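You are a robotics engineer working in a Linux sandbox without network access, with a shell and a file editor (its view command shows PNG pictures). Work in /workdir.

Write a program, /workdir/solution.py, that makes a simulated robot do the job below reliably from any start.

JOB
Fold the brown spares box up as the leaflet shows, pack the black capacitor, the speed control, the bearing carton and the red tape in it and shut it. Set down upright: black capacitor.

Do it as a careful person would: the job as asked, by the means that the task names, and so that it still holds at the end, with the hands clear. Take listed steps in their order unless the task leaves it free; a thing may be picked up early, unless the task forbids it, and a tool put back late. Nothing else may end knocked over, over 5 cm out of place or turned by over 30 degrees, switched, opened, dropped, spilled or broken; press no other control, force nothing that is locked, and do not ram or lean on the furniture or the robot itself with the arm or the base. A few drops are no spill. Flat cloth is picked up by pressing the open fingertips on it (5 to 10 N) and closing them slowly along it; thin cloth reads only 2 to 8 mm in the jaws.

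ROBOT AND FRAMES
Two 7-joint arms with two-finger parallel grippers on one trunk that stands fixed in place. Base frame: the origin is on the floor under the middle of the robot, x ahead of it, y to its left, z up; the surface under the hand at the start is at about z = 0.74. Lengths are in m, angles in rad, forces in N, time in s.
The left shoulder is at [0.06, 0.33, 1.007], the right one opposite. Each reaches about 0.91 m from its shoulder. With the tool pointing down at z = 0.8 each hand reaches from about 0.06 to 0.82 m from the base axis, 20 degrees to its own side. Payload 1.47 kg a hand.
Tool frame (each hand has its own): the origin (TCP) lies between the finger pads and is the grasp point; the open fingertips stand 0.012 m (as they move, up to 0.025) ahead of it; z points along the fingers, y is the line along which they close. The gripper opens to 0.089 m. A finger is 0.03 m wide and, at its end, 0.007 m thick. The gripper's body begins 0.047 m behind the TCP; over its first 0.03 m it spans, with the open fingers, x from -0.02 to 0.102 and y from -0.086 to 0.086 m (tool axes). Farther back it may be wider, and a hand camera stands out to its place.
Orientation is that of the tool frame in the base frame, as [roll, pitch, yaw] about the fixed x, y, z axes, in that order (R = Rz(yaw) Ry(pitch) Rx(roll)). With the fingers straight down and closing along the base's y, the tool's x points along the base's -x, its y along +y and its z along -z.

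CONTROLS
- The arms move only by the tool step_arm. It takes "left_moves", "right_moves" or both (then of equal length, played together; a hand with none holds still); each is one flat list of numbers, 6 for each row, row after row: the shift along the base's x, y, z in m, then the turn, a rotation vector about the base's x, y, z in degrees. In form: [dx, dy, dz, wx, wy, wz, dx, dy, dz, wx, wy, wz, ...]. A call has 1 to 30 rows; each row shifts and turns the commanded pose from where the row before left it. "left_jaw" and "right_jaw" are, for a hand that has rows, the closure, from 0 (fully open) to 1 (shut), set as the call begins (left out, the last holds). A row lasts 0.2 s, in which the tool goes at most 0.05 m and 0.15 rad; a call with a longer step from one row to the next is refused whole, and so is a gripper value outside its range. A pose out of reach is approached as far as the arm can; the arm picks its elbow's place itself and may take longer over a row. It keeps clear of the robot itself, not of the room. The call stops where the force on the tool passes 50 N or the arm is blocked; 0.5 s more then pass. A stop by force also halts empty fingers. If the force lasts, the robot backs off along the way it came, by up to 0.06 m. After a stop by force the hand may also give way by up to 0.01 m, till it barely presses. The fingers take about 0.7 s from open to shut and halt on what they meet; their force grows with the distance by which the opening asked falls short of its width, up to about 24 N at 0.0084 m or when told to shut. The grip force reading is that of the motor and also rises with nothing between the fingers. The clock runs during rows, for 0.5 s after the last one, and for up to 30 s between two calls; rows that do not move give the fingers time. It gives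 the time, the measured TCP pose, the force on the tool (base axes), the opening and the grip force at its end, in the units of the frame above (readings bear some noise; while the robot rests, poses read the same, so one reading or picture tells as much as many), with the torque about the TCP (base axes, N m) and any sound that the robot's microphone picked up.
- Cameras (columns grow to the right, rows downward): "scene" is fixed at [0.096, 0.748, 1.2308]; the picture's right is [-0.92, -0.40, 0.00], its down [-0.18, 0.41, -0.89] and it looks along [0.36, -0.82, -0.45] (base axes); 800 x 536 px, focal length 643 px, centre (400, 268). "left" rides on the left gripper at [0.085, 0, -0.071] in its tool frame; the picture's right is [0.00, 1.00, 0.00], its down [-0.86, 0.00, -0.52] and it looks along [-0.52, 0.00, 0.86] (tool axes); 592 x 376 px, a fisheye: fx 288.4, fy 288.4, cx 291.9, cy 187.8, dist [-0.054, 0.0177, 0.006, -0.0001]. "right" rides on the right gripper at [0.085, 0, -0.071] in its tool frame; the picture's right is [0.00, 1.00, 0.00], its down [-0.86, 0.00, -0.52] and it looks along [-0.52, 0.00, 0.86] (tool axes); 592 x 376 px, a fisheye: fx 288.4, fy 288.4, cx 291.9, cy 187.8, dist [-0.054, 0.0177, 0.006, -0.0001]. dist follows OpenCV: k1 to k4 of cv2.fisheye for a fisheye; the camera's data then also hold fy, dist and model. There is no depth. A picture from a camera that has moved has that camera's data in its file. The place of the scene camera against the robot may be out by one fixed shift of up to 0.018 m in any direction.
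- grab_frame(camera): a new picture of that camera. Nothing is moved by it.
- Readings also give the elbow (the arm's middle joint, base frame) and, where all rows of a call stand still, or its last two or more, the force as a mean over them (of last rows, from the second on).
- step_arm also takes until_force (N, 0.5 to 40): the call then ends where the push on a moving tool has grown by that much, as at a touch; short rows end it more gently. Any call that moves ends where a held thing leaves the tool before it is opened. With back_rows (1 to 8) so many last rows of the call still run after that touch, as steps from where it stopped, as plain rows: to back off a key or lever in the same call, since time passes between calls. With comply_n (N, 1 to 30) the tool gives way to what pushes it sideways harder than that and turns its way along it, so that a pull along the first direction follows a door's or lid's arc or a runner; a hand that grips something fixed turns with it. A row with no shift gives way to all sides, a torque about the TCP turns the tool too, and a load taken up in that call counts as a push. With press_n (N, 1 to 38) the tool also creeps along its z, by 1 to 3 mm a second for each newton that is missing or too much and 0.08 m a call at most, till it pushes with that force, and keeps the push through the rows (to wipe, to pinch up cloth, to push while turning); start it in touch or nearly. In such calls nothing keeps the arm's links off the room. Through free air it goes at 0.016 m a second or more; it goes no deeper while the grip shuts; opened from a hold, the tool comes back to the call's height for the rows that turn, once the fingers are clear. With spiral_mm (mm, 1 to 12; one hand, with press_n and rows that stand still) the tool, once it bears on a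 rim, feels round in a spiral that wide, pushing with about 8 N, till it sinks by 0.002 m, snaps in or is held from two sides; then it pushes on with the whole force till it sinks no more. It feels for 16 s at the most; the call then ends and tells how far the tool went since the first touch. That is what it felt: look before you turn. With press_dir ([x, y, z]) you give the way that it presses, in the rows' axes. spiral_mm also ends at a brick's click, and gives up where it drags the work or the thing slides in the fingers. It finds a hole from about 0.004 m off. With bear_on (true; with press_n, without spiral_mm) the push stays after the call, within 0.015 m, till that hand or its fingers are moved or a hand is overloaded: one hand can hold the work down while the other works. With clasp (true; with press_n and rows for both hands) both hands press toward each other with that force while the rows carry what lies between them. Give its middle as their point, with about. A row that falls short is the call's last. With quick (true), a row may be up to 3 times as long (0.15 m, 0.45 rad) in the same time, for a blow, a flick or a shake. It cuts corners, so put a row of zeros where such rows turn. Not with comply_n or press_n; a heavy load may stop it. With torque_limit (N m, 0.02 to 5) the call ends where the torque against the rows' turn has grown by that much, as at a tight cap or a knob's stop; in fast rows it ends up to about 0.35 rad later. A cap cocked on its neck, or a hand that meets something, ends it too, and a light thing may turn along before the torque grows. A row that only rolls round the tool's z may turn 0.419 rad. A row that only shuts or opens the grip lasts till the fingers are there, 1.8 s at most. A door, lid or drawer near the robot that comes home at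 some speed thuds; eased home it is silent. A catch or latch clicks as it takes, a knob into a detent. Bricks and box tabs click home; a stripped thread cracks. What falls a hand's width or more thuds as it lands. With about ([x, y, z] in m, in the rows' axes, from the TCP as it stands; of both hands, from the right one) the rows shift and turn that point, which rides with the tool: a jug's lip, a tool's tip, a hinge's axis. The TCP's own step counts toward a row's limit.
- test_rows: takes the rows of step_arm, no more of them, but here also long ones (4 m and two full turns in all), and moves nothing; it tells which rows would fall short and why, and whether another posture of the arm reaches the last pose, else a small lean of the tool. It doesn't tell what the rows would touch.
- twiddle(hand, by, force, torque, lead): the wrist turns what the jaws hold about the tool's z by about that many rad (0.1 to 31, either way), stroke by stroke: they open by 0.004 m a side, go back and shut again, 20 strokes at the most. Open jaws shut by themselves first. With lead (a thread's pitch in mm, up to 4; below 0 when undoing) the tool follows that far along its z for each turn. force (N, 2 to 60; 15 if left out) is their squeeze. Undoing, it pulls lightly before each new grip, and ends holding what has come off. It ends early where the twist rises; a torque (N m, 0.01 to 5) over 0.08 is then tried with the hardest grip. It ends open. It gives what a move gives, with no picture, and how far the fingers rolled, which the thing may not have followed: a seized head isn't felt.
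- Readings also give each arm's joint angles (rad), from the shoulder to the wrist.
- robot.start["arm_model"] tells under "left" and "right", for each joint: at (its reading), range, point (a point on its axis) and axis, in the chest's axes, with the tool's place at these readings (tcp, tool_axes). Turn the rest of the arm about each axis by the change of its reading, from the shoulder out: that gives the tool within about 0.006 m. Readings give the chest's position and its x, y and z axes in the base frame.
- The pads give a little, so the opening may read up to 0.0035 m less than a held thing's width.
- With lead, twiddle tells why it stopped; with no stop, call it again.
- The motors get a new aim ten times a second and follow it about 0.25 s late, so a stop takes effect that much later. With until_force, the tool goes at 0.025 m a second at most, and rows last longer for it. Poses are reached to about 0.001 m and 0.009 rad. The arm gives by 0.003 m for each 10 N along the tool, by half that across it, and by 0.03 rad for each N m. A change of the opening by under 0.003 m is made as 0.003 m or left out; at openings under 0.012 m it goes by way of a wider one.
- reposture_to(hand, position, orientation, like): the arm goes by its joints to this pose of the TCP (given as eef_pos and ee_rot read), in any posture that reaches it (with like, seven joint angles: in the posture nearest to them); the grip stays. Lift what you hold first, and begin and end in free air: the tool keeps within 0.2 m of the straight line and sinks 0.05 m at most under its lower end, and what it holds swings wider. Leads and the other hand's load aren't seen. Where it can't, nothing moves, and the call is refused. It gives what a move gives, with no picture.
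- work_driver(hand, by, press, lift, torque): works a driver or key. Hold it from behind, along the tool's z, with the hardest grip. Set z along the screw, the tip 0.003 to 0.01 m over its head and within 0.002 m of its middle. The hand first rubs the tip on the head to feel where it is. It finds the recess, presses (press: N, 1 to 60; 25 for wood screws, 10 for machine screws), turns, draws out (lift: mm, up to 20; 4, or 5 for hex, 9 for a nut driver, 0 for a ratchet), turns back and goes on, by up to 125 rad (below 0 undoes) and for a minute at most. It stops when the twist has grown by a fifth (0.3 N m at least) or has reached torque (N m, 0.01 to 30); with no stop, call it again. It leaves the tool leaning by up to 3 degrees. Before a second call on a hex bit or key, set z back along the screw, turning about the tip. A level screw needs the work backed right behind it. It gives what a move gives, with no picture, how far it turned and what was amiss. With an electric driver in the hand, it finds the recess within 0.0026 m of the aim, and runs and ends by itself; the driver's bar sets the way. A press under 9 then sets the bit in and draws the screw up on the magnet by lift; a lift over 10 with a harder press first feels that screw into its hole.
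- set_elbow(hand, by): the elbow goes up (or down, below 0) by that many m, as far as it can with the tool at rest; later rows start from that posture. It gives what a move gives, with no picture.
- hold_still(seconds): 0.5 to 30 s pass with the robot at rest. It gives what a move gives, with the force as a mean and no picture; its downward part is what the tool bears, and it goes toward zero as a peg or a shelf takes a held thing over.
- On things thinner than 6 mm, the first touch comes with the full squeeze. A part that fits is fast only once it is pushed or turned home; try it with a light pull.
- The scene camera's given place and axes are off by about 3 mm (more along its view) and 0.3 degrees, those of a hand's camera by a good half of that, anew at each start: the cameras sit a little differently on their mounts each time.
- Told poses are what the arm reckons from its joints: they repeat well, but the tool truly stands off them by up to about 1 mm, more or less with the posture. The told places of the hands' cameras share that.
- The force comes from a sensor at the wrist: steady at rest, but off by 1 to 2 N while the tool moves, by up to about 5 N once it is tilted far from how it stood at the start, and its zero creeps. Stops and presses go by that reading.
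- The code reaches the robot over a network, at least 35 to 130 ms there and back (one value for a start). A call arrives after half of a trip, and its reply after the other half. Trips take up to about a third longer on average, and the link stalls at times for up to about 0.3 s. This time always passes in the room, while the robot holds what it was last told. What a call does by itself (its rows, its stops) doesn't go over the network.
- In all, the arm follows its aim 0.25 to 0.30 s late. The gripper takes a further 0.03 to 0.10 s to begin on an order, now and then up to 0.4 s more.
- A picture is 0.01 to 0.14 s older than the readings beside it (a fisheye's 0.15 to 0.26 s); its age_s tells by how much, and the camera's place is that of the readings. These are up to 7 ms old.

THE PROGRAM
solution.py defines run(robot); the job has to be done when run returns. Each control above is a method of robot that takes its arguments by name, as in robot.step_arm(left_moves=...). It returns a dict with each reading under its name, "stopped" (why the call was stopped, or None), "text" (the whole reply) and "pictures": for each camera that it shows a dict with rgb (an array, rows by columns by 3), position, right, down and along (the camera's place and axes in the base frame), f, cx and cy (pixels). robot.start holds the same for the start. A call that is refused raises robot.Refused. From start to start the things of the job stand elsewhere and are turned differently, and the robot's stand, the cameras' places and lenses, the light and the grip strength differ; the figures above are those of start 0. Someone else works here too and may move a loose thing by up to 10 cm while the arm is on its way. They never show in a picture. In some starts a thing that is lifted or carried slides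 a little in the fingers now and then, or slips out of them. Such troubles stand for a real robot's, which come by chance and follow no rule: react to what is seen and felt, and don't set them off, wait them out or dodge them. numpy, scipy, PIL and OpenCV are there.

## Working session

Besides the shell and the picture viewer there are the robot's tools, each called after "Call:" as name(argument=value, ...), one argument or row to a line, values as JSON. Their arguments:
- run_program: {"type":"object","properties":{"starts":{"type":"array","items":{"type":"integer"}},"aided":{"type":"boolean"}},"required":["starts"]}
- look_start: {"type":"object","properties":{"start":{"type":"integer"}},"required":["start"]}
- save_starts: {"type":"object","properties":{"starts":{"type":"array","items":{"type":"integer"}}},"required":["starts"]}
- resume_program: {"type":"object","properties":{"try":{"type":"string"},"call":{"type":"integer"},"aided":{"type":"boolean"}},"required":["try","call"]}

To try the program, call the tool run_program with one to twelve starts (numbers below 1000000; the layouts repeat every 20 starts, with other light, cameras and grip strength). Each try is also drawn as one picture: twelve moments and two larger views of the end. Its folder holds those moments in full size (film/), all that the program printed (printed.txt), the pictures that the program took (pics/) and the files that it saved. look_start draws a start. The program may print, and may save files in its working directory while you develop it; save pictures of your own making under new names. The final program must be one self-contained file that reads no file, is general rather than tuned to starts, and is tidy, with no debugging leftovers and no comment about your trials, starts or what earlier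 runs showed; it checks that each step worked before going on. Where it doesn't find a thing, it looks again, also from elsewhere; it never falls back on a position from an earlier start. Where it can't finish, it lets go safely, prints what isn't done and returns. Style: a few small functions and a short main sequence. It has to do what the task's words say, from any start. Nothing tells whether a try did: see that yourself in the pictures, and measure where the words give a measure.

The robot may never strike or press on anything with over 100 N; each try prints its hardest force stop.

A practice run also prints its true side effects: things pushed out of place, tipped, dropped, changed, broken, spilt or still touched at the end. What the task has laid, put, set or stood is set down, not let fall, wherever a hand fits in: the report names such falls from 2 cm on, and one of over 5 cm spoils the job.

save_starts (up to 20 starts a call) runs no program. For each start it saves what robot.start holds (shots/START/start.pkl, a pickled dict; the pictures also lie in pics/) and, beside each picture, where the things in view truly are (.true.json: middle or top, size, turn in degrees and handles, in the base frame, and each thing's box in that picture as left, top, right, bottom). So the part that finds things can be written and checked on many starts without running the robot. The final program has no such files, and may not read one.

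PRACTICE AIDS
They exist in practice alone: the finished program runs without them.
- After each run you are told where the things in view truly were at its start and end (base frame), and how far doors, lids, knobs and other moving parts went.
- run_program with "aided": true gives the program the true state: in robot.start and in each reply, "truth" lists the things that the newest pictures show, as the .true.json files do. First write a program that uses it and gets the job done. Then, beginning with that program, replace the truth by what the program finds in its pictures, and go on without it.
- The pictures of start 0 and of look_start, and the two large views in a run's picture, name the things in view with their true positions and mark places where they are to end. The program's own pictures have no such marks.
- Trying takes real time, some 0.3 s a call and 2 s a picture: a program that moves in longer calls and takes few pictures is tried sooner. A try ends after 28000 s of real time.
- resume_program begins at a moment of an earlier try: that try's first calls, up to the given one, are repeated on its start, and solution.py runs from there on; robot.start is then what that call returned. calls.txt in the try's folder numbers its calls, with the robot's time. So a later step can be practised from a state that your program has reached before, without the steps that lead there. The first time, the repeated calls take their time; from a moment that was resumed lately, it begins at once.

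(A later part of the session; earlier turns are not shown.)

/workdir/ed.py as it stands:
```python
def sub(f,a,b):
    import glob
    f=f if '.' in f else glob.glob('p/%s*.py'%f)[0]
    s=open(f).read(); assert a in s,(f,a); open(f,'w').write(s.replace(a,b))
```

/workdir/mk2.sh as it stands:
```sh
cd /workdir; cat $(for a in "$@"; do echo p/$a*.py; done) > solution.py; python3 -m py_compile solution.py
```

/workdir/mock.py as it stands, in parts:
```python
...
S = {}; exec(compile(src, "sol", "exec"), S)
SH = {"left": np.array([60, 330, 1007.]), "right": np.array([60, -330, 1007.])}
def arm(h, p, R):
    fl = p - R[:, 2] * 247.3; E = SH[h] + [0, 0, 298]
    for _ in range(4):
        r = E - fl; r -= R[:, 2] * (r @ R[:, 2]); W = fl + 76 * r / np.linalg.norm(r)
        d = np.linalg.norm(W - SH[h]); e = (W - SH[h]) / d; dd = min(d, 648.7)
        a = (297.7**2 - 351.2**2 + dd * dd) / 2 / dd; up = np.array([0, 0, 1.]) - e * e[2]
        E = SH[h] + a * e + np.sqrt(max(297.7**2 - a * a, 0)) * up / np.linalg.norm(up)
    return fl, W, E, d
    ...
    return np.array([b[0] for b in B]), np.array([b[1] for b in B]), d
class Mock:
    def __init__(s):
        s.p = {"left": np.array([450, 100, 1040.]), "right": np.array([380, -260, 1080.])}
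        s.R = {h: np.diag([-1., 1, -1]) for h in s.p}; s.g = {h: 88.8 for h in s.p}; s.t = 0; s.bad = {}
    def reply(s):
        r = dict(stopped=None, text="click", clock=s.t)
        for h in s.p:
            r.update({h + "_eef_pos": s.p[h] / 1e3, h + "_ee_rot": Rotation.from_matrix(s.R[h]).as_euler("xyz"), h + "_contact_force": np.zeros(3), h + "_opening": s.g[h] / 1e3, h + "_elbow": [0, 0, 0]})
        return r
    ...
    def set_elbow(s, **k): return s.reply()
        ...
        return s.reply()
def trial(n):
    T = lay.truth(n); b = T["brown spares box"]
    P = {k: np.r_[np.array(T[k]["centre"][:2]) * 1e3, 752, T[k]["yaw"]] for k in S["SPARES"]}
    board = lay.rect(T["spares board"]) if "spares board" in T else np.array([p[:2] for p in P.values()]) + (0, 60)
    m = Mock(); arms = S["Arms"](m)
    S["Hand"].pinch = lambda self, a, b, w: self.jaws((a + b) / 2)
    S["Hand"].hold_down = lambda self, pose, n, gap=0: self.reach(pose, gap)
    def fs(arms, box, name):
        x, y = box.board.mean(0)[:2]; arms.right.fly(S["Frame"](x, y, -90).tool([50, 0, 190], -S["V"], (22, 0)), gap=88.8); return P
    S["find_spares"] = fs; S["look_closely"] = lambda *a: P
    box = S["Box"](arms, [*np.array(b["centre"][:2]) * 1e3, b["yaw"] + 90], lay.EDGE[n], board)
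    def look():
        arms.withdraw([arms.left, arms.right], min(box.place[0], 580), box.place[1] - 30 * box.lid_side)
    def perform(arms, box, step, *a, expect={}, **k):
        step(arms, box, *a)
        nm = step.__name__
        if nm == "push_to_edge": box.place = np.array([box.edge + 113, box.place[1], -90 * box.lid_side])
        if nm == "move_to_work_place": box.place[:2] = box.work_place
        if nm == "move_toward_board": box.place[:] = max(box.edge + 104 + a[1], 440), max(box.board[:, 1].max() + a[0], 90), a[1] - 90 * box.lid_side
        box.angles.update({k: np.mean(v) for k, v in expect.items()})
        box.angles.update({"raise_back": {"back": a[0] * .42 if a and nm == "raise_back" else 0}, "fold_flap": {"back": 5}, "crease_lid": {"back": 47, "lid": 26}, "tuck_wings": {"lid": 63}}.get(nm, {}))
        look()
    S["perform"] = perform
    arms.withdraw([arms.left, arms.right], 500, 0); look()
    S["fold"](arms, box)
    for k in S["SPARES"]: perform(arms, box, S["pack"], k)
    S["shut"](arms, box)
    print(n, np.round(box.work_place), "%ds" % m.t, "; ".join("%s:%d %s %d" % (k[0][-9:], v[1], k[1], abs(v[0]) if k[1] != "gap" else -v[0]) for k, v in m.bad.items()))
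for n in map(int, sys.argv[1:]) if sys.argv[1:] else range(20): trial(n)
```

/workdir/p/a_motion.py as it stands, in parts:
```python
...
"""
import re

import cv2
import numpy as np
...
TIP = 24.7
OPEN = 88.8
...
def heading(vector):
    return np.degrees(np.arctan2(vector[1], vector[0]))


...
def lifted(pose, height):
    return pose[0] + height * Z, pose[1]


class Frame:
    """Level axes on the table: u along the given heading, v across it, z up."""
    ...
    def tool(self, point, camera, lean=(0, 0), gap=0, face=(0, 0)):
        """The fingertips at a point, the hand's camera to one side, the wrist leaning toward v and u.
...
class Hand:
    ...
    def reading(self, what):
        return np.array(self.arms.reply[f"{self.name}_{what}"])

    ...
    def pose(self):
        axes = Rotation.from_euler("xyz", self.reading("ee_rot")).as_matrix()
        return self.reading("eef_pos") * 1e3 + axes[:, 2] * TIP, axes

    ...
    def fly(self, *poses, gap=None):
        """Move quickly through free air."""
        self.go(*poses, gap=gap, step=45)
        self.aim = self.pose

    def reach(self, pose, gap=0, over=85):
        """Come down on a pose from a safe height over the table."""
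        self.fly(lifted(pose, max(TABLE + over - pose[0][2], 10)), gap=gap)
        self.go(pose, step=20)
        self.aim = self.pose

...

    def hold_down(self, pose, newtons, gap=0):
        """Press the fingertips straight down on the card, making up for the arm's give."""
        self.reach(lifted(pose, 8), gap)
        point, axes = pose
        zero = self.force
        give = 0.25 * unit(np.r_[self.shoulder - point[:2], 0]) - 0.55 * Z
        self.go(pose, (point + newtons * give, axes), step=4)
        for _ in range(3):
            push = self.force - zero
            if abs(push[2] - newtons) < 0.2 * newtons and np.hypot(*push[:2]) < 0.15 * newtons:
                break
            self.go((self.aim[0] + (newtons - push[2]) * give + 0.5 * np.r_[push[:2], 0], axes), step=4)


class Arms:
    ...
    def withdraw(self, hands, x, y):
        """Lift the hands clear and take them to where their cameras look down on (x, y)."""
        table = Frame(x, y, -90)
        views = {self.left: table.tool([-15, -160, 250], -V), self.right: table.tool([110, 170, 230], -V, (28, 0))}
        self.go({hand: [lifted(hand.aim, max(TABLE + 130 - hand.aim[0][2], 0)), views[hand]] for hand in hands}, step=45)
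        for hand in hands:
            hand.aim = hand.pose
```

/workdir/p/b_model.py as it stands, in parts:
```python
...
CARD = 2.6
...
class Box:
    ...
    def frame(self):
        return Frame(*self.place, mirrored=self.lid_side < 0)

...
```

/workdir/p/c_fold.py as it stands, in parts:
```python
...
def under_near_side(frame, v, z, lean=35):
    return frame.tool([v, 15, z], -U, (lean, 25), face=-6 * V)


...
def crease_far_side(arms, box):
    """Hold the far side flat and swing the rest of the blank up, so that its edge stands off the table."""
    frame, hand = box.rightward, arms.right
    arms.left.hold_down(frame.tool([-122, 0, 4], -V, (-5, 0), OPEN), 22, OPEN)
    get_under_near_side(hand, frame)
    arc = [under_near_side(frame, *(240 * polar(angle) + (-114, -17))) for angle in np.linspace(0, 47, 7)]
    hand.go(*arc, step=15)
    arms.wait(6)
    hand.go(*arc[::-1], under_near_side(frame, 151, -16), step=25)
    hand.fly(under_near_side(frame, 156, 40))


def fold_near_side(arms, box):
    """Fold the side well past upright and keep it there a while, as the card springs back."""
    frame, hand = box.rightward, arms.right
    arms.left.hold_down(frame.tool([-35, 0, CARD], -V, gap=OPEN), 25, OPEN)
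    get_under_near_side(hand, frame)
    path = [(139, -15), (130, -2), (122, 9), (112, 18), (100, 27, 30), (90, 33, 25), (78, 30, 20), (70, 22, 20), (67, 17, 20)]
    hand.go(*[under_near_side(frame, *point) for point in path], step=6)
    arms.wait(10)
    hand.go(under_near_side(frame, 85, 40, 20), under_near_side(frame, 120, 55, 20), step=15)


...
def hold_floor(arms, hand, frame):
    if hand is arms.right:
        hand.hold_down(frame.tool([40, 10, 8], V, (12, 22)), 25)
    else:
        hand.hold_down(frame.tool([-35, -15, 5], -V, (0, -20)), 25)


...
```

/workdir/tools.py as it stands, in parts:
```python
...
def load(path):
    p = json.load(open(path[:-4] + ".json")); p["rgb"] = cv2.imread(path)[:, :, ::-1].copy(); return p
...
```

Call:
resume_program(
  try="039_start6",
  call=5,
)

```text
start 6: the program crashed; ended at 9 s after 2 calls; force stops 0; side effects: none; picture: runs/042_start6/film.png
truly, at the start (base frame, m): brown spares box middle [0.601, 0.2, 0.741], turned -156.0 degrees; black capacitor middle [0.569, -0.375, 0.768], turned -13.0 degrees; brown spares box inside top [0.601, 0.198, 0.743], turned -156.0 degrees; speed control middle [0.681, -0.302, 0.77], turned -24.0 degrees; bearing carton middle [0.602, -0.275, 0.764], turned -10.0 degrees; red tape middle [0.65, -0.398, 0.761], turned -18.0 degrees; spares board middle [0.626, -0.336, 0.746], turned -18.0 degrees; brown spares box right side middle [0.491, 0.15, 0.741], turned to 0.0 degrees (shut 90.0, open 0.0); brown spares box right back ear middle [0.534, 0.055, 0.741], turned to 0.0 degrees (shut 90.0, open 0.0); brown spares box right front ear middle [0.447, 0.248, 0.741], turned to -0.0 degrees (shut 90.0, open 0.0); brown spares box back wall middle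 [0.644, 0.103, 0.741], turned to -0.0 degrees (shut 90.0, open 0.0); brown spares box right lid wing middle [0.586, -0.036, 0.741], turned to 0.0 degrees (shut 90.0, open 0.0); brown spares box lid middle [0.685, 0.012, 0.741], turned to 0.0 degrees (shut 90.0, open 0.0); brown spares box front wall middle [0.557, 0.296, 0.741], turned to -0.0 degrees (shut 90.0, open 0.0); brown spares box wall top middle [0.546, 0.321, 0.741], turned to -0.0 degrees (shut 90.0, open 0.0); brown spares box inner wall middle [0.535, 0.346, 0.741], turned to 0.0 degrees (shut 90.0, open 0.0)
truly, at the end (base frame, m): brown spares box middle [0.601, 0.2, 0.741], turned -156.0 degrees; black capacitor middle [0.569, -0.375, 0.768], turned -13.0 degrees; brown spares box inside top [0.601, 0.198, 0.743], turned -156.0 degrees; speed control middle [0.681, -0.302, 0.77], turned -24.0 degrees; bearing carton middle [0.602, -0.275, 0.764], turned -10.0 degrees; red tape middle [0.65, -0.398, 0.761], turned -18.0 degrees; brown spares box right side middle [0.491, 0.15, 0.741], turned to 0.0 degrees (shut 90.0, open 0.0); brown spares box right back ear middle [0.534, 0.055, 0.741], turned to 0.0 degrees (shut 90.0, open 0.0); brown spares box right front ear middle [0.447, 0.248, 0.741], turned to -0.0 degrees (shut 90.0, open 0.0); brown spares box back wall middle [0.644, 0.103, 0.741], turned to -0.0 degrees (shut 90.0, open 0.0); brown spares box front wall middle [0.557, 0.296, 0.741], turned to -0.0 degrees (shut 90.0, open 0.0); brown spares box wall top middle [0.546, 0.321, 0.741], turned to -0.0 degrees (shut 90.0, open 0.0); brown spares box inner wall middle [0.535, 0.346, 0.741], turned to 0.0 degrees (shut 90.0, open 0.0); brown spares box right lid wing middle [0.586, -0.036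, 0.741], turned to 0.0 degrees (shut 90.0, open 0.0); brown spares box left side middle [0.711, 0.249, 0.741], turned to 0.0 degrees (shut 90.0, open 0.0); brown spares box lid middle [0.685, 0.012, 0.741], turned to 0.0 degrees (shut 90.0, open 0.0)
truly, parts that move: brown spares box right side turns from 90 (shut) to 0 (open) degrees: 0 at the start, 0 to 0 on the way, 0 at the end; brown spares box right back ear turns from 90 (shut) to 0 (open) degrees: 0 at the start, 0 to 0 on the way, 0 at the end; brown spares box right front ear turns from 90 (shut) to 0 (open) degrees: -0 at the start, -0 to -0 on the way, -0 at the end; brown spares box back wall turns from 90 (shut) to 0 (open) degrees: -0 at the start, -0 to -0 on the way, -0 at the end; brown spares box right lid wing turns from 90 (shut) to 0 (open) degrees: 0 at the start, 0 to 0 on the way, 0 at the end; brown spares box lid turns from 90 (shut) to 0 (open) degrees: 0 at the start, 0 to 0 on the way, 0 at the end; brown spares box front wall turns from 90 (shut) to 0 (open) degrees: -0 at the start, -0 to -0 on the way, -0 at the end; brown spares box wall top turns from 90 (shut) to 0 (open) degrees: -0 at the start, -0 to -0 on the way, -0 at the end
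now 9.3 [-0.1  -0.9   0.64  2.73  0.41  0.76  0.22] [-0.14 -0.28  1.22]
Traceback (most recent call last):
  File "solution.py", line 593, in run
    arms.reply = robot.reposture_to(hand="right", position=list((p - TIP * R[:, 2]) / 1e3), orientation=list(Rotation.from_matrix(R).as_euler("xyz")), like=[0.8, 0, 0, 1.8, 0, 1.0, -2.2]); show("repost")
                 ~~~~~~~~~~~~~~~~~~^^^^^^^^^^^^^^^^^^^^^^^^^^^^^^^^^^^^^^^^^^^^^^^^^^^^^^^^^^^^^^^^^^^^^^^^^^^^^^^^^^^^^^^^^^^^^^^^^^^^^^^^^^^^^^^^^^^^^^^^^^^^^^^^^^^^^^^^^^^^^^^^^^^^^^^^
Refused: it found no way there; nothing moved
```

```bash
cd /workdir && cat > p/dev_t1.py <<'E'

np.set_printoptions(suppress=True, precision=2, linewidth=200)
def run(robot):
    arms = Arms(robot)
    h = arms.right
    show = lambda t: print(t, "%.1f" % arms.reply["clock"], h.reading("joint angles"), h.reading("elbow"))
    f = Frame(537, 207, -86)
    import pickle
    L = [(h.pose, h.reading("joint angles"), h.reading("elbow"))]
    def play(self, rows, options):
        for row in rows:
            _play(self, [row], options)
            L.append((h.pose, h.reading("joint angles"), h.reading("elbow")))
            pickle.dump(L, open("ik.pkl", "wb"))
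    arms.withdraw([arms.left], 537, 300)
    _play = Arms.play; Arms.play = play
    def repost():
        p, R = Frame(537, 177, -90).tool([110, 170, 230], -V, (28, 0))
        try:
            arms.reply = robot.reposture_to(hand="right", position=((p - TIP * R[:, 2]) / 1e3).tolist(), orientation=Rotation.from_matrix(R).as_euler("xyz").tolist(), like=[0.8, 0, 0, 1.8, 0, 1.0, 0.7]); show("repost")
        except robot.Refused as e: print(e)
        h.aim = h.pose
    try:
        arms.withdraw([h], 537, 177); show("home")
        r = robot.test_rows(right_moves=[0.05,0.2,-0.1,0,0,80, 0.3,0,0,0,0,0, -0.3,0,0,0,0,0]); print({k: v for k, v in r.items() if k not in ("truth",)})
        for p in [(151, 185), (151, 85), (112, 118), (90, 133, 25), (67, 117, 20), (120, 155, 20)]:
            h.fly(under_near_side(f, *p), gap=0); show(p)
        arms.withdraw([h], 537, 177); show("home")
        repost()
        for p in [(151, 85), (171, -16), (171, 85)]:
            h.fly(under_near_side(f, *p), gap=0); show(p)
        arms.reply = robot.set_elbow(hand="right", by=0.3); show("elbow")
        print(arms.reply["text"][-200:])
        arms.withdraw([h], 537, 177); show("home")
    except (Trouble, robot.Refused) as e: print(e)
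E
sh mk2.sh a_ b_model c_ dev_t1
```

```text
(no output)
```

Call:
resume_program(
  try="039_start6",
  call=5,
)

```text
start 6: the program ran to its end; ended at 90 s after 87 calls; force stops 0; side effects: none; picture: runs/043_start6/film.png
truly, at the start (base frame, m): brown spares box middle [0.601, 0.2, 0.741], turned -156.0 degrees; black capacitor middle [0.569, -0.375, 0.768], turned -13.0 degrees; brown spares box inside top [0.601, 0.198, 0.743], turned -156.0 degrees; speed control middle [0.681, -0.302, 0.77], turned -24.0 degrees; bearing carton middle [0.602, -0.275, 0.764], turned -10.0 degrees; red tape middle [0.65, -0.398, 0.761], turned -18.0 degrees; spares board middle [0.626, -0.336, 0.746], turned -18.0 degrees; brown spares box right side middle [0.491, 0.15, 0.741], turned to 0.0 degrees (shut 90.0, open 0.0); brown spares box right back ear middle [0.534, 0.055, 0.741], turned to 0.0 degrees (shut 90.0, open 0.0); brown spares box right front ear middle [0.447, 0.248, 0.741], turned to -0.0 degrees (shut 90.0, open 0.0); brown spares box back wall middle [0.644, 0.103, 0.741], turned to -0.0 degrees (shut 90.0, open 0.0); brown spares box right lid wing middle [0.586, -0.036, 0.741], turned to 0.0 degrees (shut 90.0, open 0.0); brown spares box lid middle [0.685, 0.012, 0.741], turned to 0.0 degrees (shut 90.0, open 0.0); brown spares box front wall middle [0.557, 0.296, 0.741], turned to -0.0 degrees (shut 90.0, open 0.0); brown spares box wall top middle [0.546, 0.321, 0.741], turned to -0.0 degrees (shut 90.0, open 0.0); brown spares box inner wall middle [0.535, 0.346, 0.741], turned to 0.0 degrees (shut 90.0, open 0.0)
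truly, at the end (base frame, m): brown spares box middle [0.601, 0.2, 0.741], turned -156.0 degrees; black capacitor middle [0.569, -0.375, 0.768], turned -13.0 degrees; brown spares box inside top [0.601, 0.198, 0.743], turned -156.0 degrees; speed control middle [0.681, -0.302, 0.77], turned -24.0 degrees; bearing carton middle [0.602, -0.275, 0.764], turned -10.0 degrees; red tape middle [0.65, -0.398, 0.761], turned -18.0 degrees; brown spares box right back ear middle [0.534, 0.055, 0.741], turned to 0.0 degrees (shut 90.0, open 0.0); brown spares box inner wall middle [0.535, 0.346, 0.741], turned to 0.0 degrees (shut 90.0, open 0.0); brown spares box right side middle [0.491, 0.15, 0.741], turned to 0.0 degrees (shut 90.0, open 0.0); brown spares box right lid wing middle [0.586, -0.036, 0.741], turned to 0.0 degrees (shut 90.0, open 0.0); brown spares box wall top middle [0.546, 0.321, 0.741], turned to -0.0 degrees (shut 90.0, open 0.0); brown spares box left front ear middle [0.666, 0.347, 0.741], turned to -0.0 degrees (shut 90.0, open 0.0); brown spares box front wall middle [0.557, 0.296, 0.741], turned to -0.0 degrees (shut 90.0, open 0.0); brown spares box right front ear middle [0.447, 0.248, 0.741], turned to -0.0 degrees (shut 90.0, open 0.0); brown spares box back wall middle [0.644, 0.103, 0.741], turned to -0.0 degrees (shut 90.0, open 0.0); brown spares box lid middle [0.685, 0.012, 0.741], turned to 0.0 degrees (shut 90.0, open 0.0)
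truly, parts that move: brown spares box right side turns from 90 (shut) to 0 (open) degrees: 0 at the start, 0 to 0 on the way, 0 at the end; brown spares box right back ear turns from 90 (shut) to 0 (open) degrees: 0 at the start, 0 to 0 on the way, 0 at the end; brown spares box right front ear turns from 90 (shut) to 0 (open) degrees: -0 at the start, -0 to -0 on the way, -0 at the end; brown spares box back wall turns from 90 (shut) to 0 (open) degrees: -0 at the start, -0 to -0 on the way, -0 at the end; brown spares box right lid wing turns from 90 (shut) to 0 (open) degrees: 0 at the start, 0 to 0 on the way, 0 at the end; brown spares box lid turns from 90 (shut) to 0 (open) degrees: 0 at the start, 0 to 0 on the way, 0 at the end; brown spares box front wall turns from 90 (shut) to 0 (open) degrees: -0 at the start, -0 to -0 on the way, -0 at the end; brown spares box wall top turns from 90 (shut) to 0 (open) degrees: -0 at the start, -0 to -0 on the way, -0 at the end
home 17.3 [-0.48 -0.57  1.24  2.27  0.29  0.73  0.62] [-0.05 -0.22  1.26]
{'stopped': None, 'text': 'right hand would fall short: row 2, 3 (row 2: the arm is stretched; short by 0.108 m and 0.0 rad; another posture of the arm reaches the last pose)', 'right hand would fall short': 'row 2, 3 (row 2: the arm is stretched; short by 0.108 m and 0.0 rad; another posture of the arm reaches the last pose)', 'pictures': {}}
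(151, 185) 30.3 [-0.99 -0.31  2.02  2.25 -0.12  0.11 -0.26] [ 0.04 -0.21  1.28]
(151, 85) 33.0 [-1.3  -0.52  2.35  2.29 -0.04 -0.14 -0.24] [ 0.05 -0.15  1.24]
(112, 118) 34.8 [-1.45 -0.46  2.42  2.2  -0.08 -0.06 -0.3 ] [ 0.07 -0.16  1.25]
(90, 133, 25) 37.4 [-2.01 -0.35  2.94  2.09  0.04  0.13 -0.62] [ 0.13 -0.2   1.26]
(67, 117, 20) 38.3 [-2.14 -0.43  3.05  1.98  0.27  0.21 -0.89] [ 0.15 -0.19  1.25]
(120, 155, 20) 40.8 [-1.81 -0.27  2.78  2.1   0.3   0.27 -0.84] [ 0.11 -0.21  1.28]
home 54.9 [-1.41  0.21  2.35  2.24 -0.73  0.88  1.35] [ 0.1  -0.35  1.3 ]
repost 57.9 [ 0.45 -0.17  0.43  2.26 -0.45  0.76  1.17] [ 0.05 -0.31  1.3 ]
(151, 85) 69.9 [ 0.64  0.39  0.38  2.1  -1.62  0.32  0.93] [ 0.18 -0.22  1.26]
(171, -16) 72.7 [ 0.69  0.63  0.38  2.04 -2.05  0.44  1.36] [ 0.21 -0.18  1.21]
(171, 85) 75.1 [ 0.65  0.37  0.4   2.14 -1.65  0.34  0.99] [ 0.17 -0.22  1.26]
elbow 76.1 [ 0.65  0.37  0.4   2.14 -1.65  0.34  1.  ] [ 0.17 -0.22  1.26]
lbow: [0.167, -0.223, 1.2628]
right hand out of reach, approached as far as the arm can: row 1
chest position: [0.0001, -0.0001, 1.0071]
chest axes: [[1.0, 0.0, 0.0], [0.0, 1.0, 0.0], [0.0, 0.0, 1.0]]
home 89.6 [ 0.44 -0.17  0.42  2.26 -0.44  0.76  1.15] [ 0.05 -0.31  1.3 ]
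```

```bash
cd /workdir && cat > kin.py <<'E'
import numpy as np, pickle
from scipy.spatial.transform import Rotation
S0 = pickle.load(open('shots/0/start.pkl','rb'))
def rod(a, t):
    K = np.array([[0,-a[2],a[1]],[a[2],0,-a[0]],[-a[1],a[0],0]]); return np.eye(3) + np.sin(t)*K + (1-np.cos(t))*K@K
M = {h: {k: np.array(v, float) for k, v in S0['arm_model'][h].items()} for h in ('left','right')}
def fk(h, q):
    m = M[h]; R = np.eye(3); t = np.zeros(3); P = []; A = []
    for i in range(7):
        a = m['axis'][i]/np.linalg.norm(m['axis'][i]); p = m['point'][i]
        P.append(R@p+t); A.append(R@a)
        r = rod(a, q[i]-m['at'][i]); t = t + R@(p - r@p); R = R@r
    o = np.array([0,0,1.0071])
    tcp = R@m['tcp']+t; P = np.array(P); A = np.array(A)
    J = np.r_[np.cross(A, tcp-P).T, A.T]
    return tcp+o, R@m['tool_axes'].T, J, P+o
def err(p0,R0,p1,R1):
    D = R1@R0.T
    return np.r_[p1-p0, .5*np.array([D[2,1]-D[1,2], D[0,2]-D[2,0], D[1,0]-D[0,1]])]
if __name__ == '__main__':
    np.set_printoptions(suppress=True, precision=2, linewidth=200)
    L = pickle.load(open('runs/043_start6/ik.pkl','rb'))
    for (a,q0,e0),(b,q1,e1) in zip(L,L[1:]):
        p,R,J,P = fk('right',(q0+q1)/2)
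        n = np.linalg.svd(J)[2][-1]; n *= np.sign(n[0])
        print(q1, '|dq| %.2f null %.3f'%(np.linalg.norm(q1-q0), n@(q1-q0)), n, e1)
E
python3 kin.py | awk 'NR%2==0'
```

```text
[-0.13 -0.82  0.74  2.66  0.41  0.74  0.3 ] |dq| 0.18 null 0.006 [ 0.45  0.26 -0.38  0.04 -0.59 -0.16  0.45] [-0.12 -0.27  1.24]
[-0.26 -0.68  0.96  2.48  0.35  0.72  0.47] |dq| 0.21 null 0.008 [ 0.42  0.33 -0.34  0.04 -0.61 -0.15  0.46] [-0.08 -0.25  1.25]
[-0.48 -0.57  1.24  2.27  0.29  0.73  0.62] |dq| 0.24 null 0.010 [ 0.33  0.41 -0.22  0.04 -0.65 -0.13  0.48] [-0.05 -0.22  1.26]
[-0.46 -0.5   1.27  2.28  0.25  0.64  0.49] |dq| 0.09 null 0.001 [ 0.27  0.41 -0.19  0.03 -0.68 -0.11  0.49] [-0.03 -0.23  1.27]
[-0.45 -0.44  1.31  2.29  0.19  0.55  0.36] |dq| 0.09 null 0.002 [ 0.25  0.38 -0.19  0.03 -0.7  -0.08  0.51] [-0.02 -0.24  1.28]
[-0.47 -0.38  1.39  2.29  0.12  0.46  0.25] |dq| 0.10 null 0.003 [ 0.2   0.35 -0.17  0.02 -0.73 -0.05  0.53] [-0.   -0.24  1.28]
[-0.55 -0.32  1.5   2.29  0.03  0.38  0.14] |dq| 0.11 null 0.003 [ 0.11  0.32 -0.11  0.01 -0.75 -0.02  0.55] [ 0.01 -0.24  1.29]
[-0.68 -0.29  1.66  2.28 -0.05  0.29  0.03] |dq| 0.15 null -0.003 [ 0.05 -0.29 -0.02  0.01  0.77 -0.01 -0.57] [ 0.03 -0.23  1.29]
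[-0.84 -0.28  1.84  2.27 -0.09  0.2  -0.11] |dq| 0.16 null -0.002 [ 0.2  -0.23 -0.16  0.01  0.75 -0.02 -0.56] [ 0.03 -0.23  1.28]
[-0.99 -0.31  2.02  2.25 -0.12  0.11 -0.26] |dq| 0.14 null 0.001 [ 0.25 -0.17 -0.19  0.02  0.74 -0.02 -0.57] [ 0.04 -0.21  1.28]
[-1.22 -0.45  2.25  2.29 -0.05 -0.06 -0.26] |dq| 0.19 null 0.003 [ 0.14 -0.07 -0.03  0.01  0.76 -0.01 -0.63] [ 0.04 -0.17  1.26]
[-1.37 -0.48  2.38  2.25 -0.07 -0.1  -0.27] |dq| 0.11 null -0.004 [ 0.04 -0.02  0.09  0.01  0.75 -0.   -0.65] [ 0.06 -0.16  1.25]
[-1.72 -0.38  2.67  2.15 -0.07  0.03 -0.42] |dq| 0.41 null -0.011 [ 0.21 -0.05 -0.11  0.01  0.75 -0.01 -0.62] [ 0.11 -0.18  1.26]
[-2.14 -0.43  3.05  1.98  0.27  0.21 -0.89] |dq| 0.43 null 0.172 [ 0.46 -0.03 -0.43 -0.02  0.62  0.03 -0.47] [ 0.15 -0.19  1.25]
[-1.81 -0.27  2.78  2.1   0.3   0.27 -0.84] |dq| 0.27 null 0.169 [ 0.55 -0.05 -0.55 -0.03  0.5   0.05 -0.37] [ 0.11 -0.21  1.28]
[-1.69 -0.25  2.65  2.12  0.28  0.29 -0.71] |dq| 0.22 null 0.094 [ 0.58 -0.07 -0.58 -0.02  0.45  0.05 -0.33] [ 0.1  -0.22  1.28]
[-1.54 -0.2   2.48  2.15  0.13  0.34 -0.4 ] |dq| 0.21 null 0.013 [ 0.61 -0.09 -0.61 -0.01  0.4   0.03 -0.29] [ 0.09 -0.23  1.29]
[-1.42 -0.14  2.33  2.19 -0.04  0.4  -0.08] |dq| 0.22 null 0.016 [ 0.64 -0.1  -0.65 -0.    0.32  0.   -0.23] [ 0.09 -0.25  1.29]
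[-1.32 -0.07  2.23  2.2  -0.23  0.49  0.26] |dq| 0.21 null 0.013 [ 0.68 -0.07 -0.69  0.01  0.19 -0.02 -0.14] [ 0.09 -0.27  1.3 ]
[-1.28  0.01  2.19  2.21 -0.42  0.58  0.59] |dq| 0.19 null 0.014 [ 0.71 -0.01 -0.71  0.    0.02 -0.   -0.01] [ 0.09 -0.29  1.3 ]
[-1.28  0.09  2.2   2.22 -0.57  0.68  0.88] |dq| 0.18 null 0.015 [ 0.71  0.07 -0.68 -0.01 -0.13  0.04  0.09] [ 0.1  -0.32  1.3 ]
[-1.38  0.15  2.31  2.22 -0.65  0.78  1.12] |dq| 0.15 null 0.012 [ 0.71  0.1  -0.66 -0.02 -0.18  0.08  0.12] [ 0.1  -0.33  1.3 ]
[-1.41  0.21  2.35  2.24 -0.73  0.88  1.35] |dq| 0.13 null 0.012 [ 0.7   0.14 -0.63 -0.02 -0.22  0.12  0.15] [ 0.1  -0.35  1.3 ]
[ 0.46 -0.12  0.43  2.28 -0.5   0.66  1.03] |dq| 0.09 null -0.001 [ 0.71  0.04 -0.68 -0.01 -0.14  0.04  0.1 ] [ 0.06 -0.3   1.3 ]
[ 0.47 -0.06  0.45  2.3  -0.59  0.55  0.94] |dq| 0.10 null -0.002 [ 0.71  0.03 -0.7  -0.01 -0.09  0.03  0.06] [ 0.08 -0.3   1.3 ]
[ 0.48  0.02  0.46  2.3  -0.72  0.47  0.89] |dq| 0.09 null 0.000 [ 0.71  0.   -0.71 -0.   -0.    0.    0.  ] [ 0.1  -0.28  1.3 ]
[ 0.5   0.11  0.45  2.27 -0.92  0.39  0.86] |dq| 0.12 null 0.001 [ 0.69 -0.03 -0.71  0.01  0.1  -0.05 -0.07] [ 0.12 -0.27  1.29]
[ 0.53  0.2   0.43  2.23 -1.14  0.35  0.88] |dq| 0.13 null 0.001 [ 0.67 -0.06 -0.7   0.02  0.18 -0.11 -0.1 ] [ 0.14 -0.26  1.29]
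[ 0.58  0.3   0.4   2.17 -1.38  0.33  0.9 ] |dq| 0.12 null 0.002 [ 0.65 -0.08 -0.7   0.02  0.19 -0.17 -0.08] [ 0.16 -0.24  1.27]
[ 0.64  0.39  0.38  2.1  -1.62  0.32  0.93] |dq| 0.13 null 0.001 [ 0.64 -0.09 -0.71  0.    0.15 -0.23 -0.  ] [ 0.18 -0.22  1.26]
[ 0.68  0.55  0.37  2.06 -1.93  0.39  1.24] |dq| 0.22 null -0.001 [ 0.62 -0.11 -0.7  -0.04  0.07 -0.29  0.15] [ 0.2  -0.19  1.23]
[ 0.68  0.54  0.38  2.08 -1.93  0.4   1.26] |dq| 0.19 null -0.004 [ 0.61 -0.12 -0.68 -0.05  0.04 -0.31  0.22] [ 0.2  -0.19  1.23]
[ 0.65  0.37  0.4   2.14 -1.65  0.34  0.99] |dq| 0.23 null -0.000 [ 0.64 -0.1  -0.71 -0.02  0.1  -0.25  0.07] [ 0.17 -0.22  1.26]
[ 0.61  0.25  0.44  2.17 -1.4   0.33  0.76] |dq| 0.19 null 0.001 [ 0.65 -0.08 -0.71  0.01  0.15 -0.18 -0.04] [ 0.14 -0.24  1.28]
[ 0.57  0.17  0.45  2.23 -1.18  0.34  0.74] |dq| 0.13 null -0.000 [ 0.67 -0.07 -0.71  0.02  0.16 -0.12 -0.08] [ 0.13 -0.26  1.29]
[ 0.53  0.09  0.46  2.27 -0.96  0.37  0.75] |dq| 0.10 null 0.001 [ 0.69 -0.04 -0.71  0.02  0.12 -0.07 -0.08] [ 0.11 -0.27  1.29]
[ 0.51  0.02  0.46  2.3  -0.77  0.42  0.75] |dq| 0.11 null -0.002 [ 0.7  -0.01 -0.71  0.01  0.04 -0.02 -0.03] [ 0.09 -0.28  1.3 ]
[ 0.5  -0.04  0.45  2.3  -0.63  0.5   0.82] |dq| 0.09 null -0.000 [ 0.71  0.01 -0.7  -0.   -0.04  0.01  0.02] [ 0.08 -0.29  1.3 ]
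[ 0.49 -0.1   0.44  2.31 -0.54  0.57  0.91] |dq| 0.09 null -0.001 [ 0.71  0.03 -0.69 -0.01 -0.11  0.03  0.07] [ 0.07 -0.3   1.3 ]
[ 0.47 -0.14  0.43  2.29 -0.47  0.67  1.02] |dq| 0.08 null 0.000 [ 0.7   0.04 -0.68 -0.01 -0.15  0.04  0.1 ] [ 0.06 -0.31  1.3 ]
[ 0.44 -0.17  0.42  2.26 -0.44  0.76  1.15] |dq| 0.08 null -0.001 [ 0.7   0.05 -0.67 -0.01 -0.17  0.05  0.12] [ 0.05 -0.31  1.3 ]
```

```bash
cd /workdir
python3 - <<'E'
s=open('mock.py').read()
a=s.index('def arm(h'); b=s.index('class Mock')
s=s[:a]+'''import kin
def track(h, q, p1, R1):
    lo, hi = kin.M[h]["range"].T
    for it in range(12):
        p, R, J, P = kin.fk(h, q); e = kin.err(p, R, p1 / 1e3, R1)
        if it and np.abs(e).max() < 2e-3: break
        w = np.array([1, 1, 1, .3, .3, .3]); J = J * w[:, None]; e = e * w
        Ji = J.T @ np.linalg.inv(J @ J.T + 1e-5 * np.eye(6)); dq = Ji @ e
        if it == 0:
            g = .5 * (np.maximum(lo + .6 - q, 0) - np.maximum(q - hi + .6, 0)) - .004 * (q - (lo + hi) / 2); dq += g - Ji @ (J @ g)
        q = np.clip(q + dq * min(1, .08 / np.abs(dq).max()), lo, hi)
    return q, np.linalg.norm(e[:3]) * 1e3
def balls(h, q, g):
    p, R, J, P = kin.fk(h, q); p = p * 1e3; P = P * 1e3; W, E = P[4], P[3]; d = np.linalg.norm(W - SH[h])
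    L = [((0, s * (g / 2 + 3), 12), 13) for s in (-1, 1)] + [((0, s * (g / 2 + 8), -15), 16) for s in (-1, 1)] + [((0, s * (g / 2 + 22), -50), 20) for s in (-1, 1)]
    L += [((0, 0, -68), 21), ((85, 0, -75), 20), ((60, 0, -100), 12), ((0, 0, -115), 42), ((0, 0, -160), 46), ((0, 0, -205), 46), ((0, 0, -247), 48)]
    B = [(p + R @ c, r) for c, r in L]
    K = W - J[3:, 4] * 250
    B += [(W + t * (K - W), 46) for t in np.linspace(0, 1, 6)] + [((K + E) / 2, 50)] + [(E + t * (SH[h] - E), 52) for t in np.linspace(0, 1, 6)] + [(SH[h] - [0, 0, z], 64) for z in (0, 70, 140, 210)]
    return np.array([b[0] for b in B]), np.array([b[1] for b in B]), d, E
class Mock:
    class Refused(Exception): pass
    def __init__(s, n):
        st = kin.pickle.load(open("shots/%d/start.pkl" % (n % 20), "rb"))
        s.q = {h: np.array(st[h + "_joint angles"]) for h in SH}
        s.p = {h: kin.fk(h, s.q[h])[0] * 1e3 for h in SH}; s.R = {h: Rotation.from_matrix(kin.fk(h, s.q[h])[1]).as_matrix() for h in SH}
        s.g = {h: 88.8 for h in s.p}; s.t = 0; s.bad = {}
    def reply(s):
        r = dict(stopped=None, text="click", clock=s.t)
        for h in s.p:
            r.update({h + "_eef_pos": s.p[h] / 1e3, h + "_ee_rot": Rotation.from_matrix(s.R[h]).as_euler("xyz"), h + "_contact_force": np.zeros(3), h + "_opening": s.g[h] / 1e3, h + "_elbow": [0, 0, 0], h + "_joint angles": s.q[h]})
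        return r
    def hold_still(s, seconds): s.t += seconds + .5; return s.reply()
    def reposture_to(s, hand, position, orientation, like):
        q = np.array(like, float); s.p[hand] = np.array(position) * 1e3; s.R[hand] = Rotation.from_euler("xyz", orientation).as_matrix()
        for _ in range(4): q, _e = track(hand, q, s.p[hand], s.R[hand])
        if s.t > 15: s.note(hand[0] + "repost", np.abs(q - s.q[hand]).max() * 100)
        s.q[hand] = q; s.t += 3
        return s.reply()
    def note(s, kind, v):
        f = sys._getframe(2)
        while f.f_back.f_code.co_name not in ("perform", "run", "<module>", "attempt"): f = f.f_back
        k = (f.f_code.co_name, kind)
        if v > s.bad.get(k, (-1e9,))[0]: s.bad[k] = (v, f.f_lineno)
    def step_arm(s, **k):
        M = {h: np.reshape(k[h + "_moves"], (-1, 6)) for h in s.p if h + "_moves" in k}
        for h in M:
            if h + "_jaw" in k: s.g[h] = 88.8 * (1 - k[h + "_jaw"])
        B = {h: balls(h, s.q[h], s.g[h]) for h in s.p}
        for i in range(len(next(iter(M.values())))):
            for h, m in M.items():
                assert np.linalg.norm(m[i, :3]) <= .05 and np.radians(np.linalg.norm(m[i, 3:])) <= .15, m[i]
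                s.p[h] = s.p[h] + m[i, :3] * 1e3; s.R[h] = Rotation.from_rotvec(m[i, 3:], degrees=True).as_matrix() @ s.R[h]
                s.q[h], short = track(h, s.q[h], s.p[h], s.R[h]); q = s.q[h]
                B[h] = balls(h, q, s.g[h])
                if short > 3: s.note(h[0] + "SHORT", short)
                if B[h][2] > 635: s.note(h[0] + "far", B[h][2])
                if q[5] < .25: s.note(h[0] + "J6", -q[5] * 100)
                lim = np.minimum(q - kin.M[h]["range"][:, 0], kin.M[h]["range"][:, 1] - q)
                if lim.min() < .15: s.note(h[0] + "lim%d" % (lim.argmin() + 1), -lim.min() * 100)
                if h == "right" and B[h][3][1] < -410: s.note("elbowy", -B[h][3][1])
            D = np.linalg.norm(B["left"][0][:, None] - B["right"][0], axis=2) - B["left"][1][:, None] - B["right"][1]
            if D.min() < 30: s.note("gap", -D.min())
            s.t += .2
        s.t += .5
        return s.reply()
'''+s[s.index('def trial'):]
s=s.replace('m = Mock()','m = Mock(n)').replace('abs(v[0]) if k[1] != "gap" else -v[0]','-v[0] if k[1] == "gap" or k[1][1] in "Jl" and k[1] != "elbowy" else v[0]')
open('mock.py','w').write(s)
E
time python3 mock.py 3 4 6
```

```text
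3 [480 170] 554s trial:96 elbowy 510; near_side:350 rJ6 18; look:85 rJ6 19; fold_ear:396 gap 19; fold_ear:394 rJ6 24; look:85 gap 28; oll_front:420 rJ6 15; fold_wing:500 elbowy 464; look:85 elbowy 507; aise_back:476 elbowy 512; pack:625 elbowy 601; pack:629 rlim1 0; pack:632 rSHORT 129; look:85 rlim1 0; look:85 rSHORT 129; rease_lid:536 elbowy 605; rease_lid:537 rlim1 11; uck_wings:557 elbowy 509; uck_wings:557 rlim7 0; _lid_shut:578 gap 29
4 [552. 272.] 553s _far_side:336 gap -16; look:85 gap 4; near_side:348 gap -23; fold_ear:396 gap -10; oll_front:421 rJ6 -26; fold_wing:495 lfar 643; look:85 lfar 643
6 [552 170] 557s h_to_edge:315 lfar 643; _far_side:340 rJ6 -28; look:85 rJ6 -13; near_side:348 rJ6 -28; near_side:348 gap 21; near_side:350 rlim3 0; near_side:350 rSHORT 90; _far_side:380 rlim7 1; look:85 rlim7 7; fold_ear:394 rlim7 0; fold_ear:396 gap 11; look:85 gap 27; aise_back:470 elbowy 434; pack:626 rJ6 13; pack:626 elbowy 449; pack:629 rlim1 0; pack:629 rSHORT 129; look:85 rSHORT 124; look:85 rlim1 0; look:85 elbowy 486; rease_lid:536 elbowy 580; rease_lid:537 rlim1 2; uck_wings:557 elbowy 486; uck_wings:557 rlim7 0; uck_wings:559 lfar 648; uck_wings:559 lSHORT 3
real	0m7.979s
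user	0m7.913s
sys	0m0.060s
```

```bash
cd /workdir && python3 - <<'E'
from ed import sub
sub('a_','''    def hold_down(self, pose, newtons, gap=0):
        """Press the fingertips straight down on the card, making up for the arm's give."""
        self.reach(lifted(pose, 8), gap)''','''    def straighten(self):
        """Bring the arm back to its plain posture, elbow up, from which it drifts as it works."""
        swing = -np.sign(self.shoulder[1]) * np.radians(heading(self.pose[0][:2] - self.shoulder))
        plain = np.array([swing / 2, 0, swing / 2, 2, 0, 1, swing])
        if np.abs(self.reading("joint angles") - plain)[[0, 2, 4, 5]].max() > 0.75:
            with suppress(self.arms.robot.Refused):
                self.arms.reply = self.arms.robot.reposture_to(
                    hand=self.name, position=self.reading("eef_pos").tolist(),
                    orientation=self.reading("ee_rot").tolist(), like=plain.tolist())
        self.aim = self.pose

    def hold_down(self, pose, newtons):
        """Press the fingertips straight down on the card, making up for the arm's give."""
        self.reach(lifted(pose, 8))''')
sub('a_','import re\n','import re\nfrom contextlib import suppress\n')
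sub('a_','''        for hand in hands:
            hand.aim = hand.pose
''','''        for hand in hands:
            hand.straighten()
''')
sub('c_','''    return frame.tool([v, 15, z], -U, (lean, 25), face=-6 * V)''','''    return frame.tool([v, PU, z], -U, (lean, PR), face=-6 * V)''')
sub('c_','''hold_down(frame.tool([-122, 0, 4], -V, (-5, 0), OPEN), 22, OPEN)''','''hold_down(frame.tool([-122, 0, 6], -V, (-5, PL)), 22)''')
sub('c_','''    arms.left.hold_down(frame.tool([-35, 0, CARD], -V, gap=OPEN), 25, OPEN)''','''    hold_floor(arms, arms.left, frame)''')
sub('c_','''frame.tool([-35, -15, 5], -V, (0, -20))''','''frame.tool([-35, -5, 5], -V, (0, PL))''')
sub('mock.py','lambda self, pose, n, gap=0: self.reach(pose, gap)','lambda self, pose, n: self.reach(pose)')
sub('mock.py','for n in map(int','if __name__ == "__main__":\n  for n in map(int')
E
cat > scan1.py <<'E'
from mock import *
S["Hand"].hold_down = lambda self, pose, n: self.reach(pose)
def perform(step, *a): step(*a)
for PU, PR, PL in [(15,0,-20),(15,0,-30),(15,10,-30),(30,10,-30),(30,0,-30),(30,-10,-30),(30,45,-30)]:
    S.update(PU=PU, PR=PR, PL=PL); out = []
    for edge, y in [(230,180),(280,170),(280,240),(335,230),(385,280),(385,340),(450,170),(450,270),(430,130)]:
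        m = Mock(6); arms = S["Arms"](m)
        box = S["Box"](arms, [edge+120, y, -90], edge, np.zeros((1,2)))
        for st in ("crease_far_side", "fold_near_side"):
            arms.withdraw([arms.left, arms.right], box.place[0], y - 30)
            perform(S[st], arms, box)
        g = lambda k, d: min([-v[0] for kk, v in m.bad.items() if kk[1] == k] + [d])
        out.append("%3d/%3d%s" % (g("gap", 30), g("rJ6", 25), "S" if g("rSHORT", 0) else " "))
    print(PU, PR, PL, *out)
E
python3 scan1.py
```

```text
15 0 -20  23/ 25   30/ 25   -3/ 25   18/ 25  -12/ 25  -44/ 25   27/ 25   -8/ 25   30/ 16 
15 0 -30  23/ 25   30/ 25   -3/ 25   21/ 25   -9/ 25  -46/ 25   30/ 25    3/ 25   30/ 16 
15 10 -30  30/ 21   30/ 11   30/ 25   30/ 19   24/ 25  -22/ 25   30/ 25   30/ 25   30/ -7 
30 10 -30  30/ 18   30/  8   30/ 23   30/ 16   30/ 25  -10/ 25   30/ 25   30/ 25   30/-11 
30 0 -30  30/ 25   30/ 25   11/ 25   30/ 25    2/ 25  -38/ 25   30/ 25   16/ 25   30/ 13 
30 -10 -30  27/ 25   30/ 25  -25/ 25    0/ 25  -25/ 25  -46/ 25S  27/ 25  -15/ 25   30/ 25 
30 45 -30  30/-96   30/-103   30/-82   30/-84   30/  1   30/-12   30/ -3   30/-17   30/-107 
```

```bash
cd /workdir && python3 - <<'E'
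from ed import sub
sub('c_','''(lean, PR)''','''(lean, np.clip((frame.origin[1] - PR) / 5, -10, 32))''')
sub('scan1.py','[(15,0,-20),(15,0,-30),(15,10,-30),(30,10,-30),(30,0,-30),(30,-10,-30),(30,45,-30)]','[(15,190,-25),(25,190,-25),(25,200,-25),(25,180,-30)]')
sub('scan1.py','(430,130)]','(430,130),(450,350),(335,310),(280,280),(230,230)]')
E
python3 scan1.py
```

```text
15 190 -25  22/ 25   29/ 25   30/ 25   30/ 25   30/ 25   30/ 25   24/ 25   30/ 25   10/ 25   30/ 25   30/ 25   24/ 25    0/ 25 
25 190 -25  29/ 25   30/ 25   30/ 24   30/ 22   30/ 25   30/ 25   30/ 25   30/ 25   18/ 25   30/ 23   30/ 25   30/ 25    4/ 25 
25 200 -25  28/ 25   30/ 25   30/ 25   30/ 25   30/ 25   30/ 25   25/ 25   30/ 25   18/ 25   30/ 25   30/ 25   27/ 25    2/ 25 
25 180 -30  30/ 25   30/ 25   30/ 19   30/ 17   30/ 25   30/ 23   30/ 25   30/ 25   29/ 25   30/ 23   30/ 25   30/ 25    6/ 25 
```

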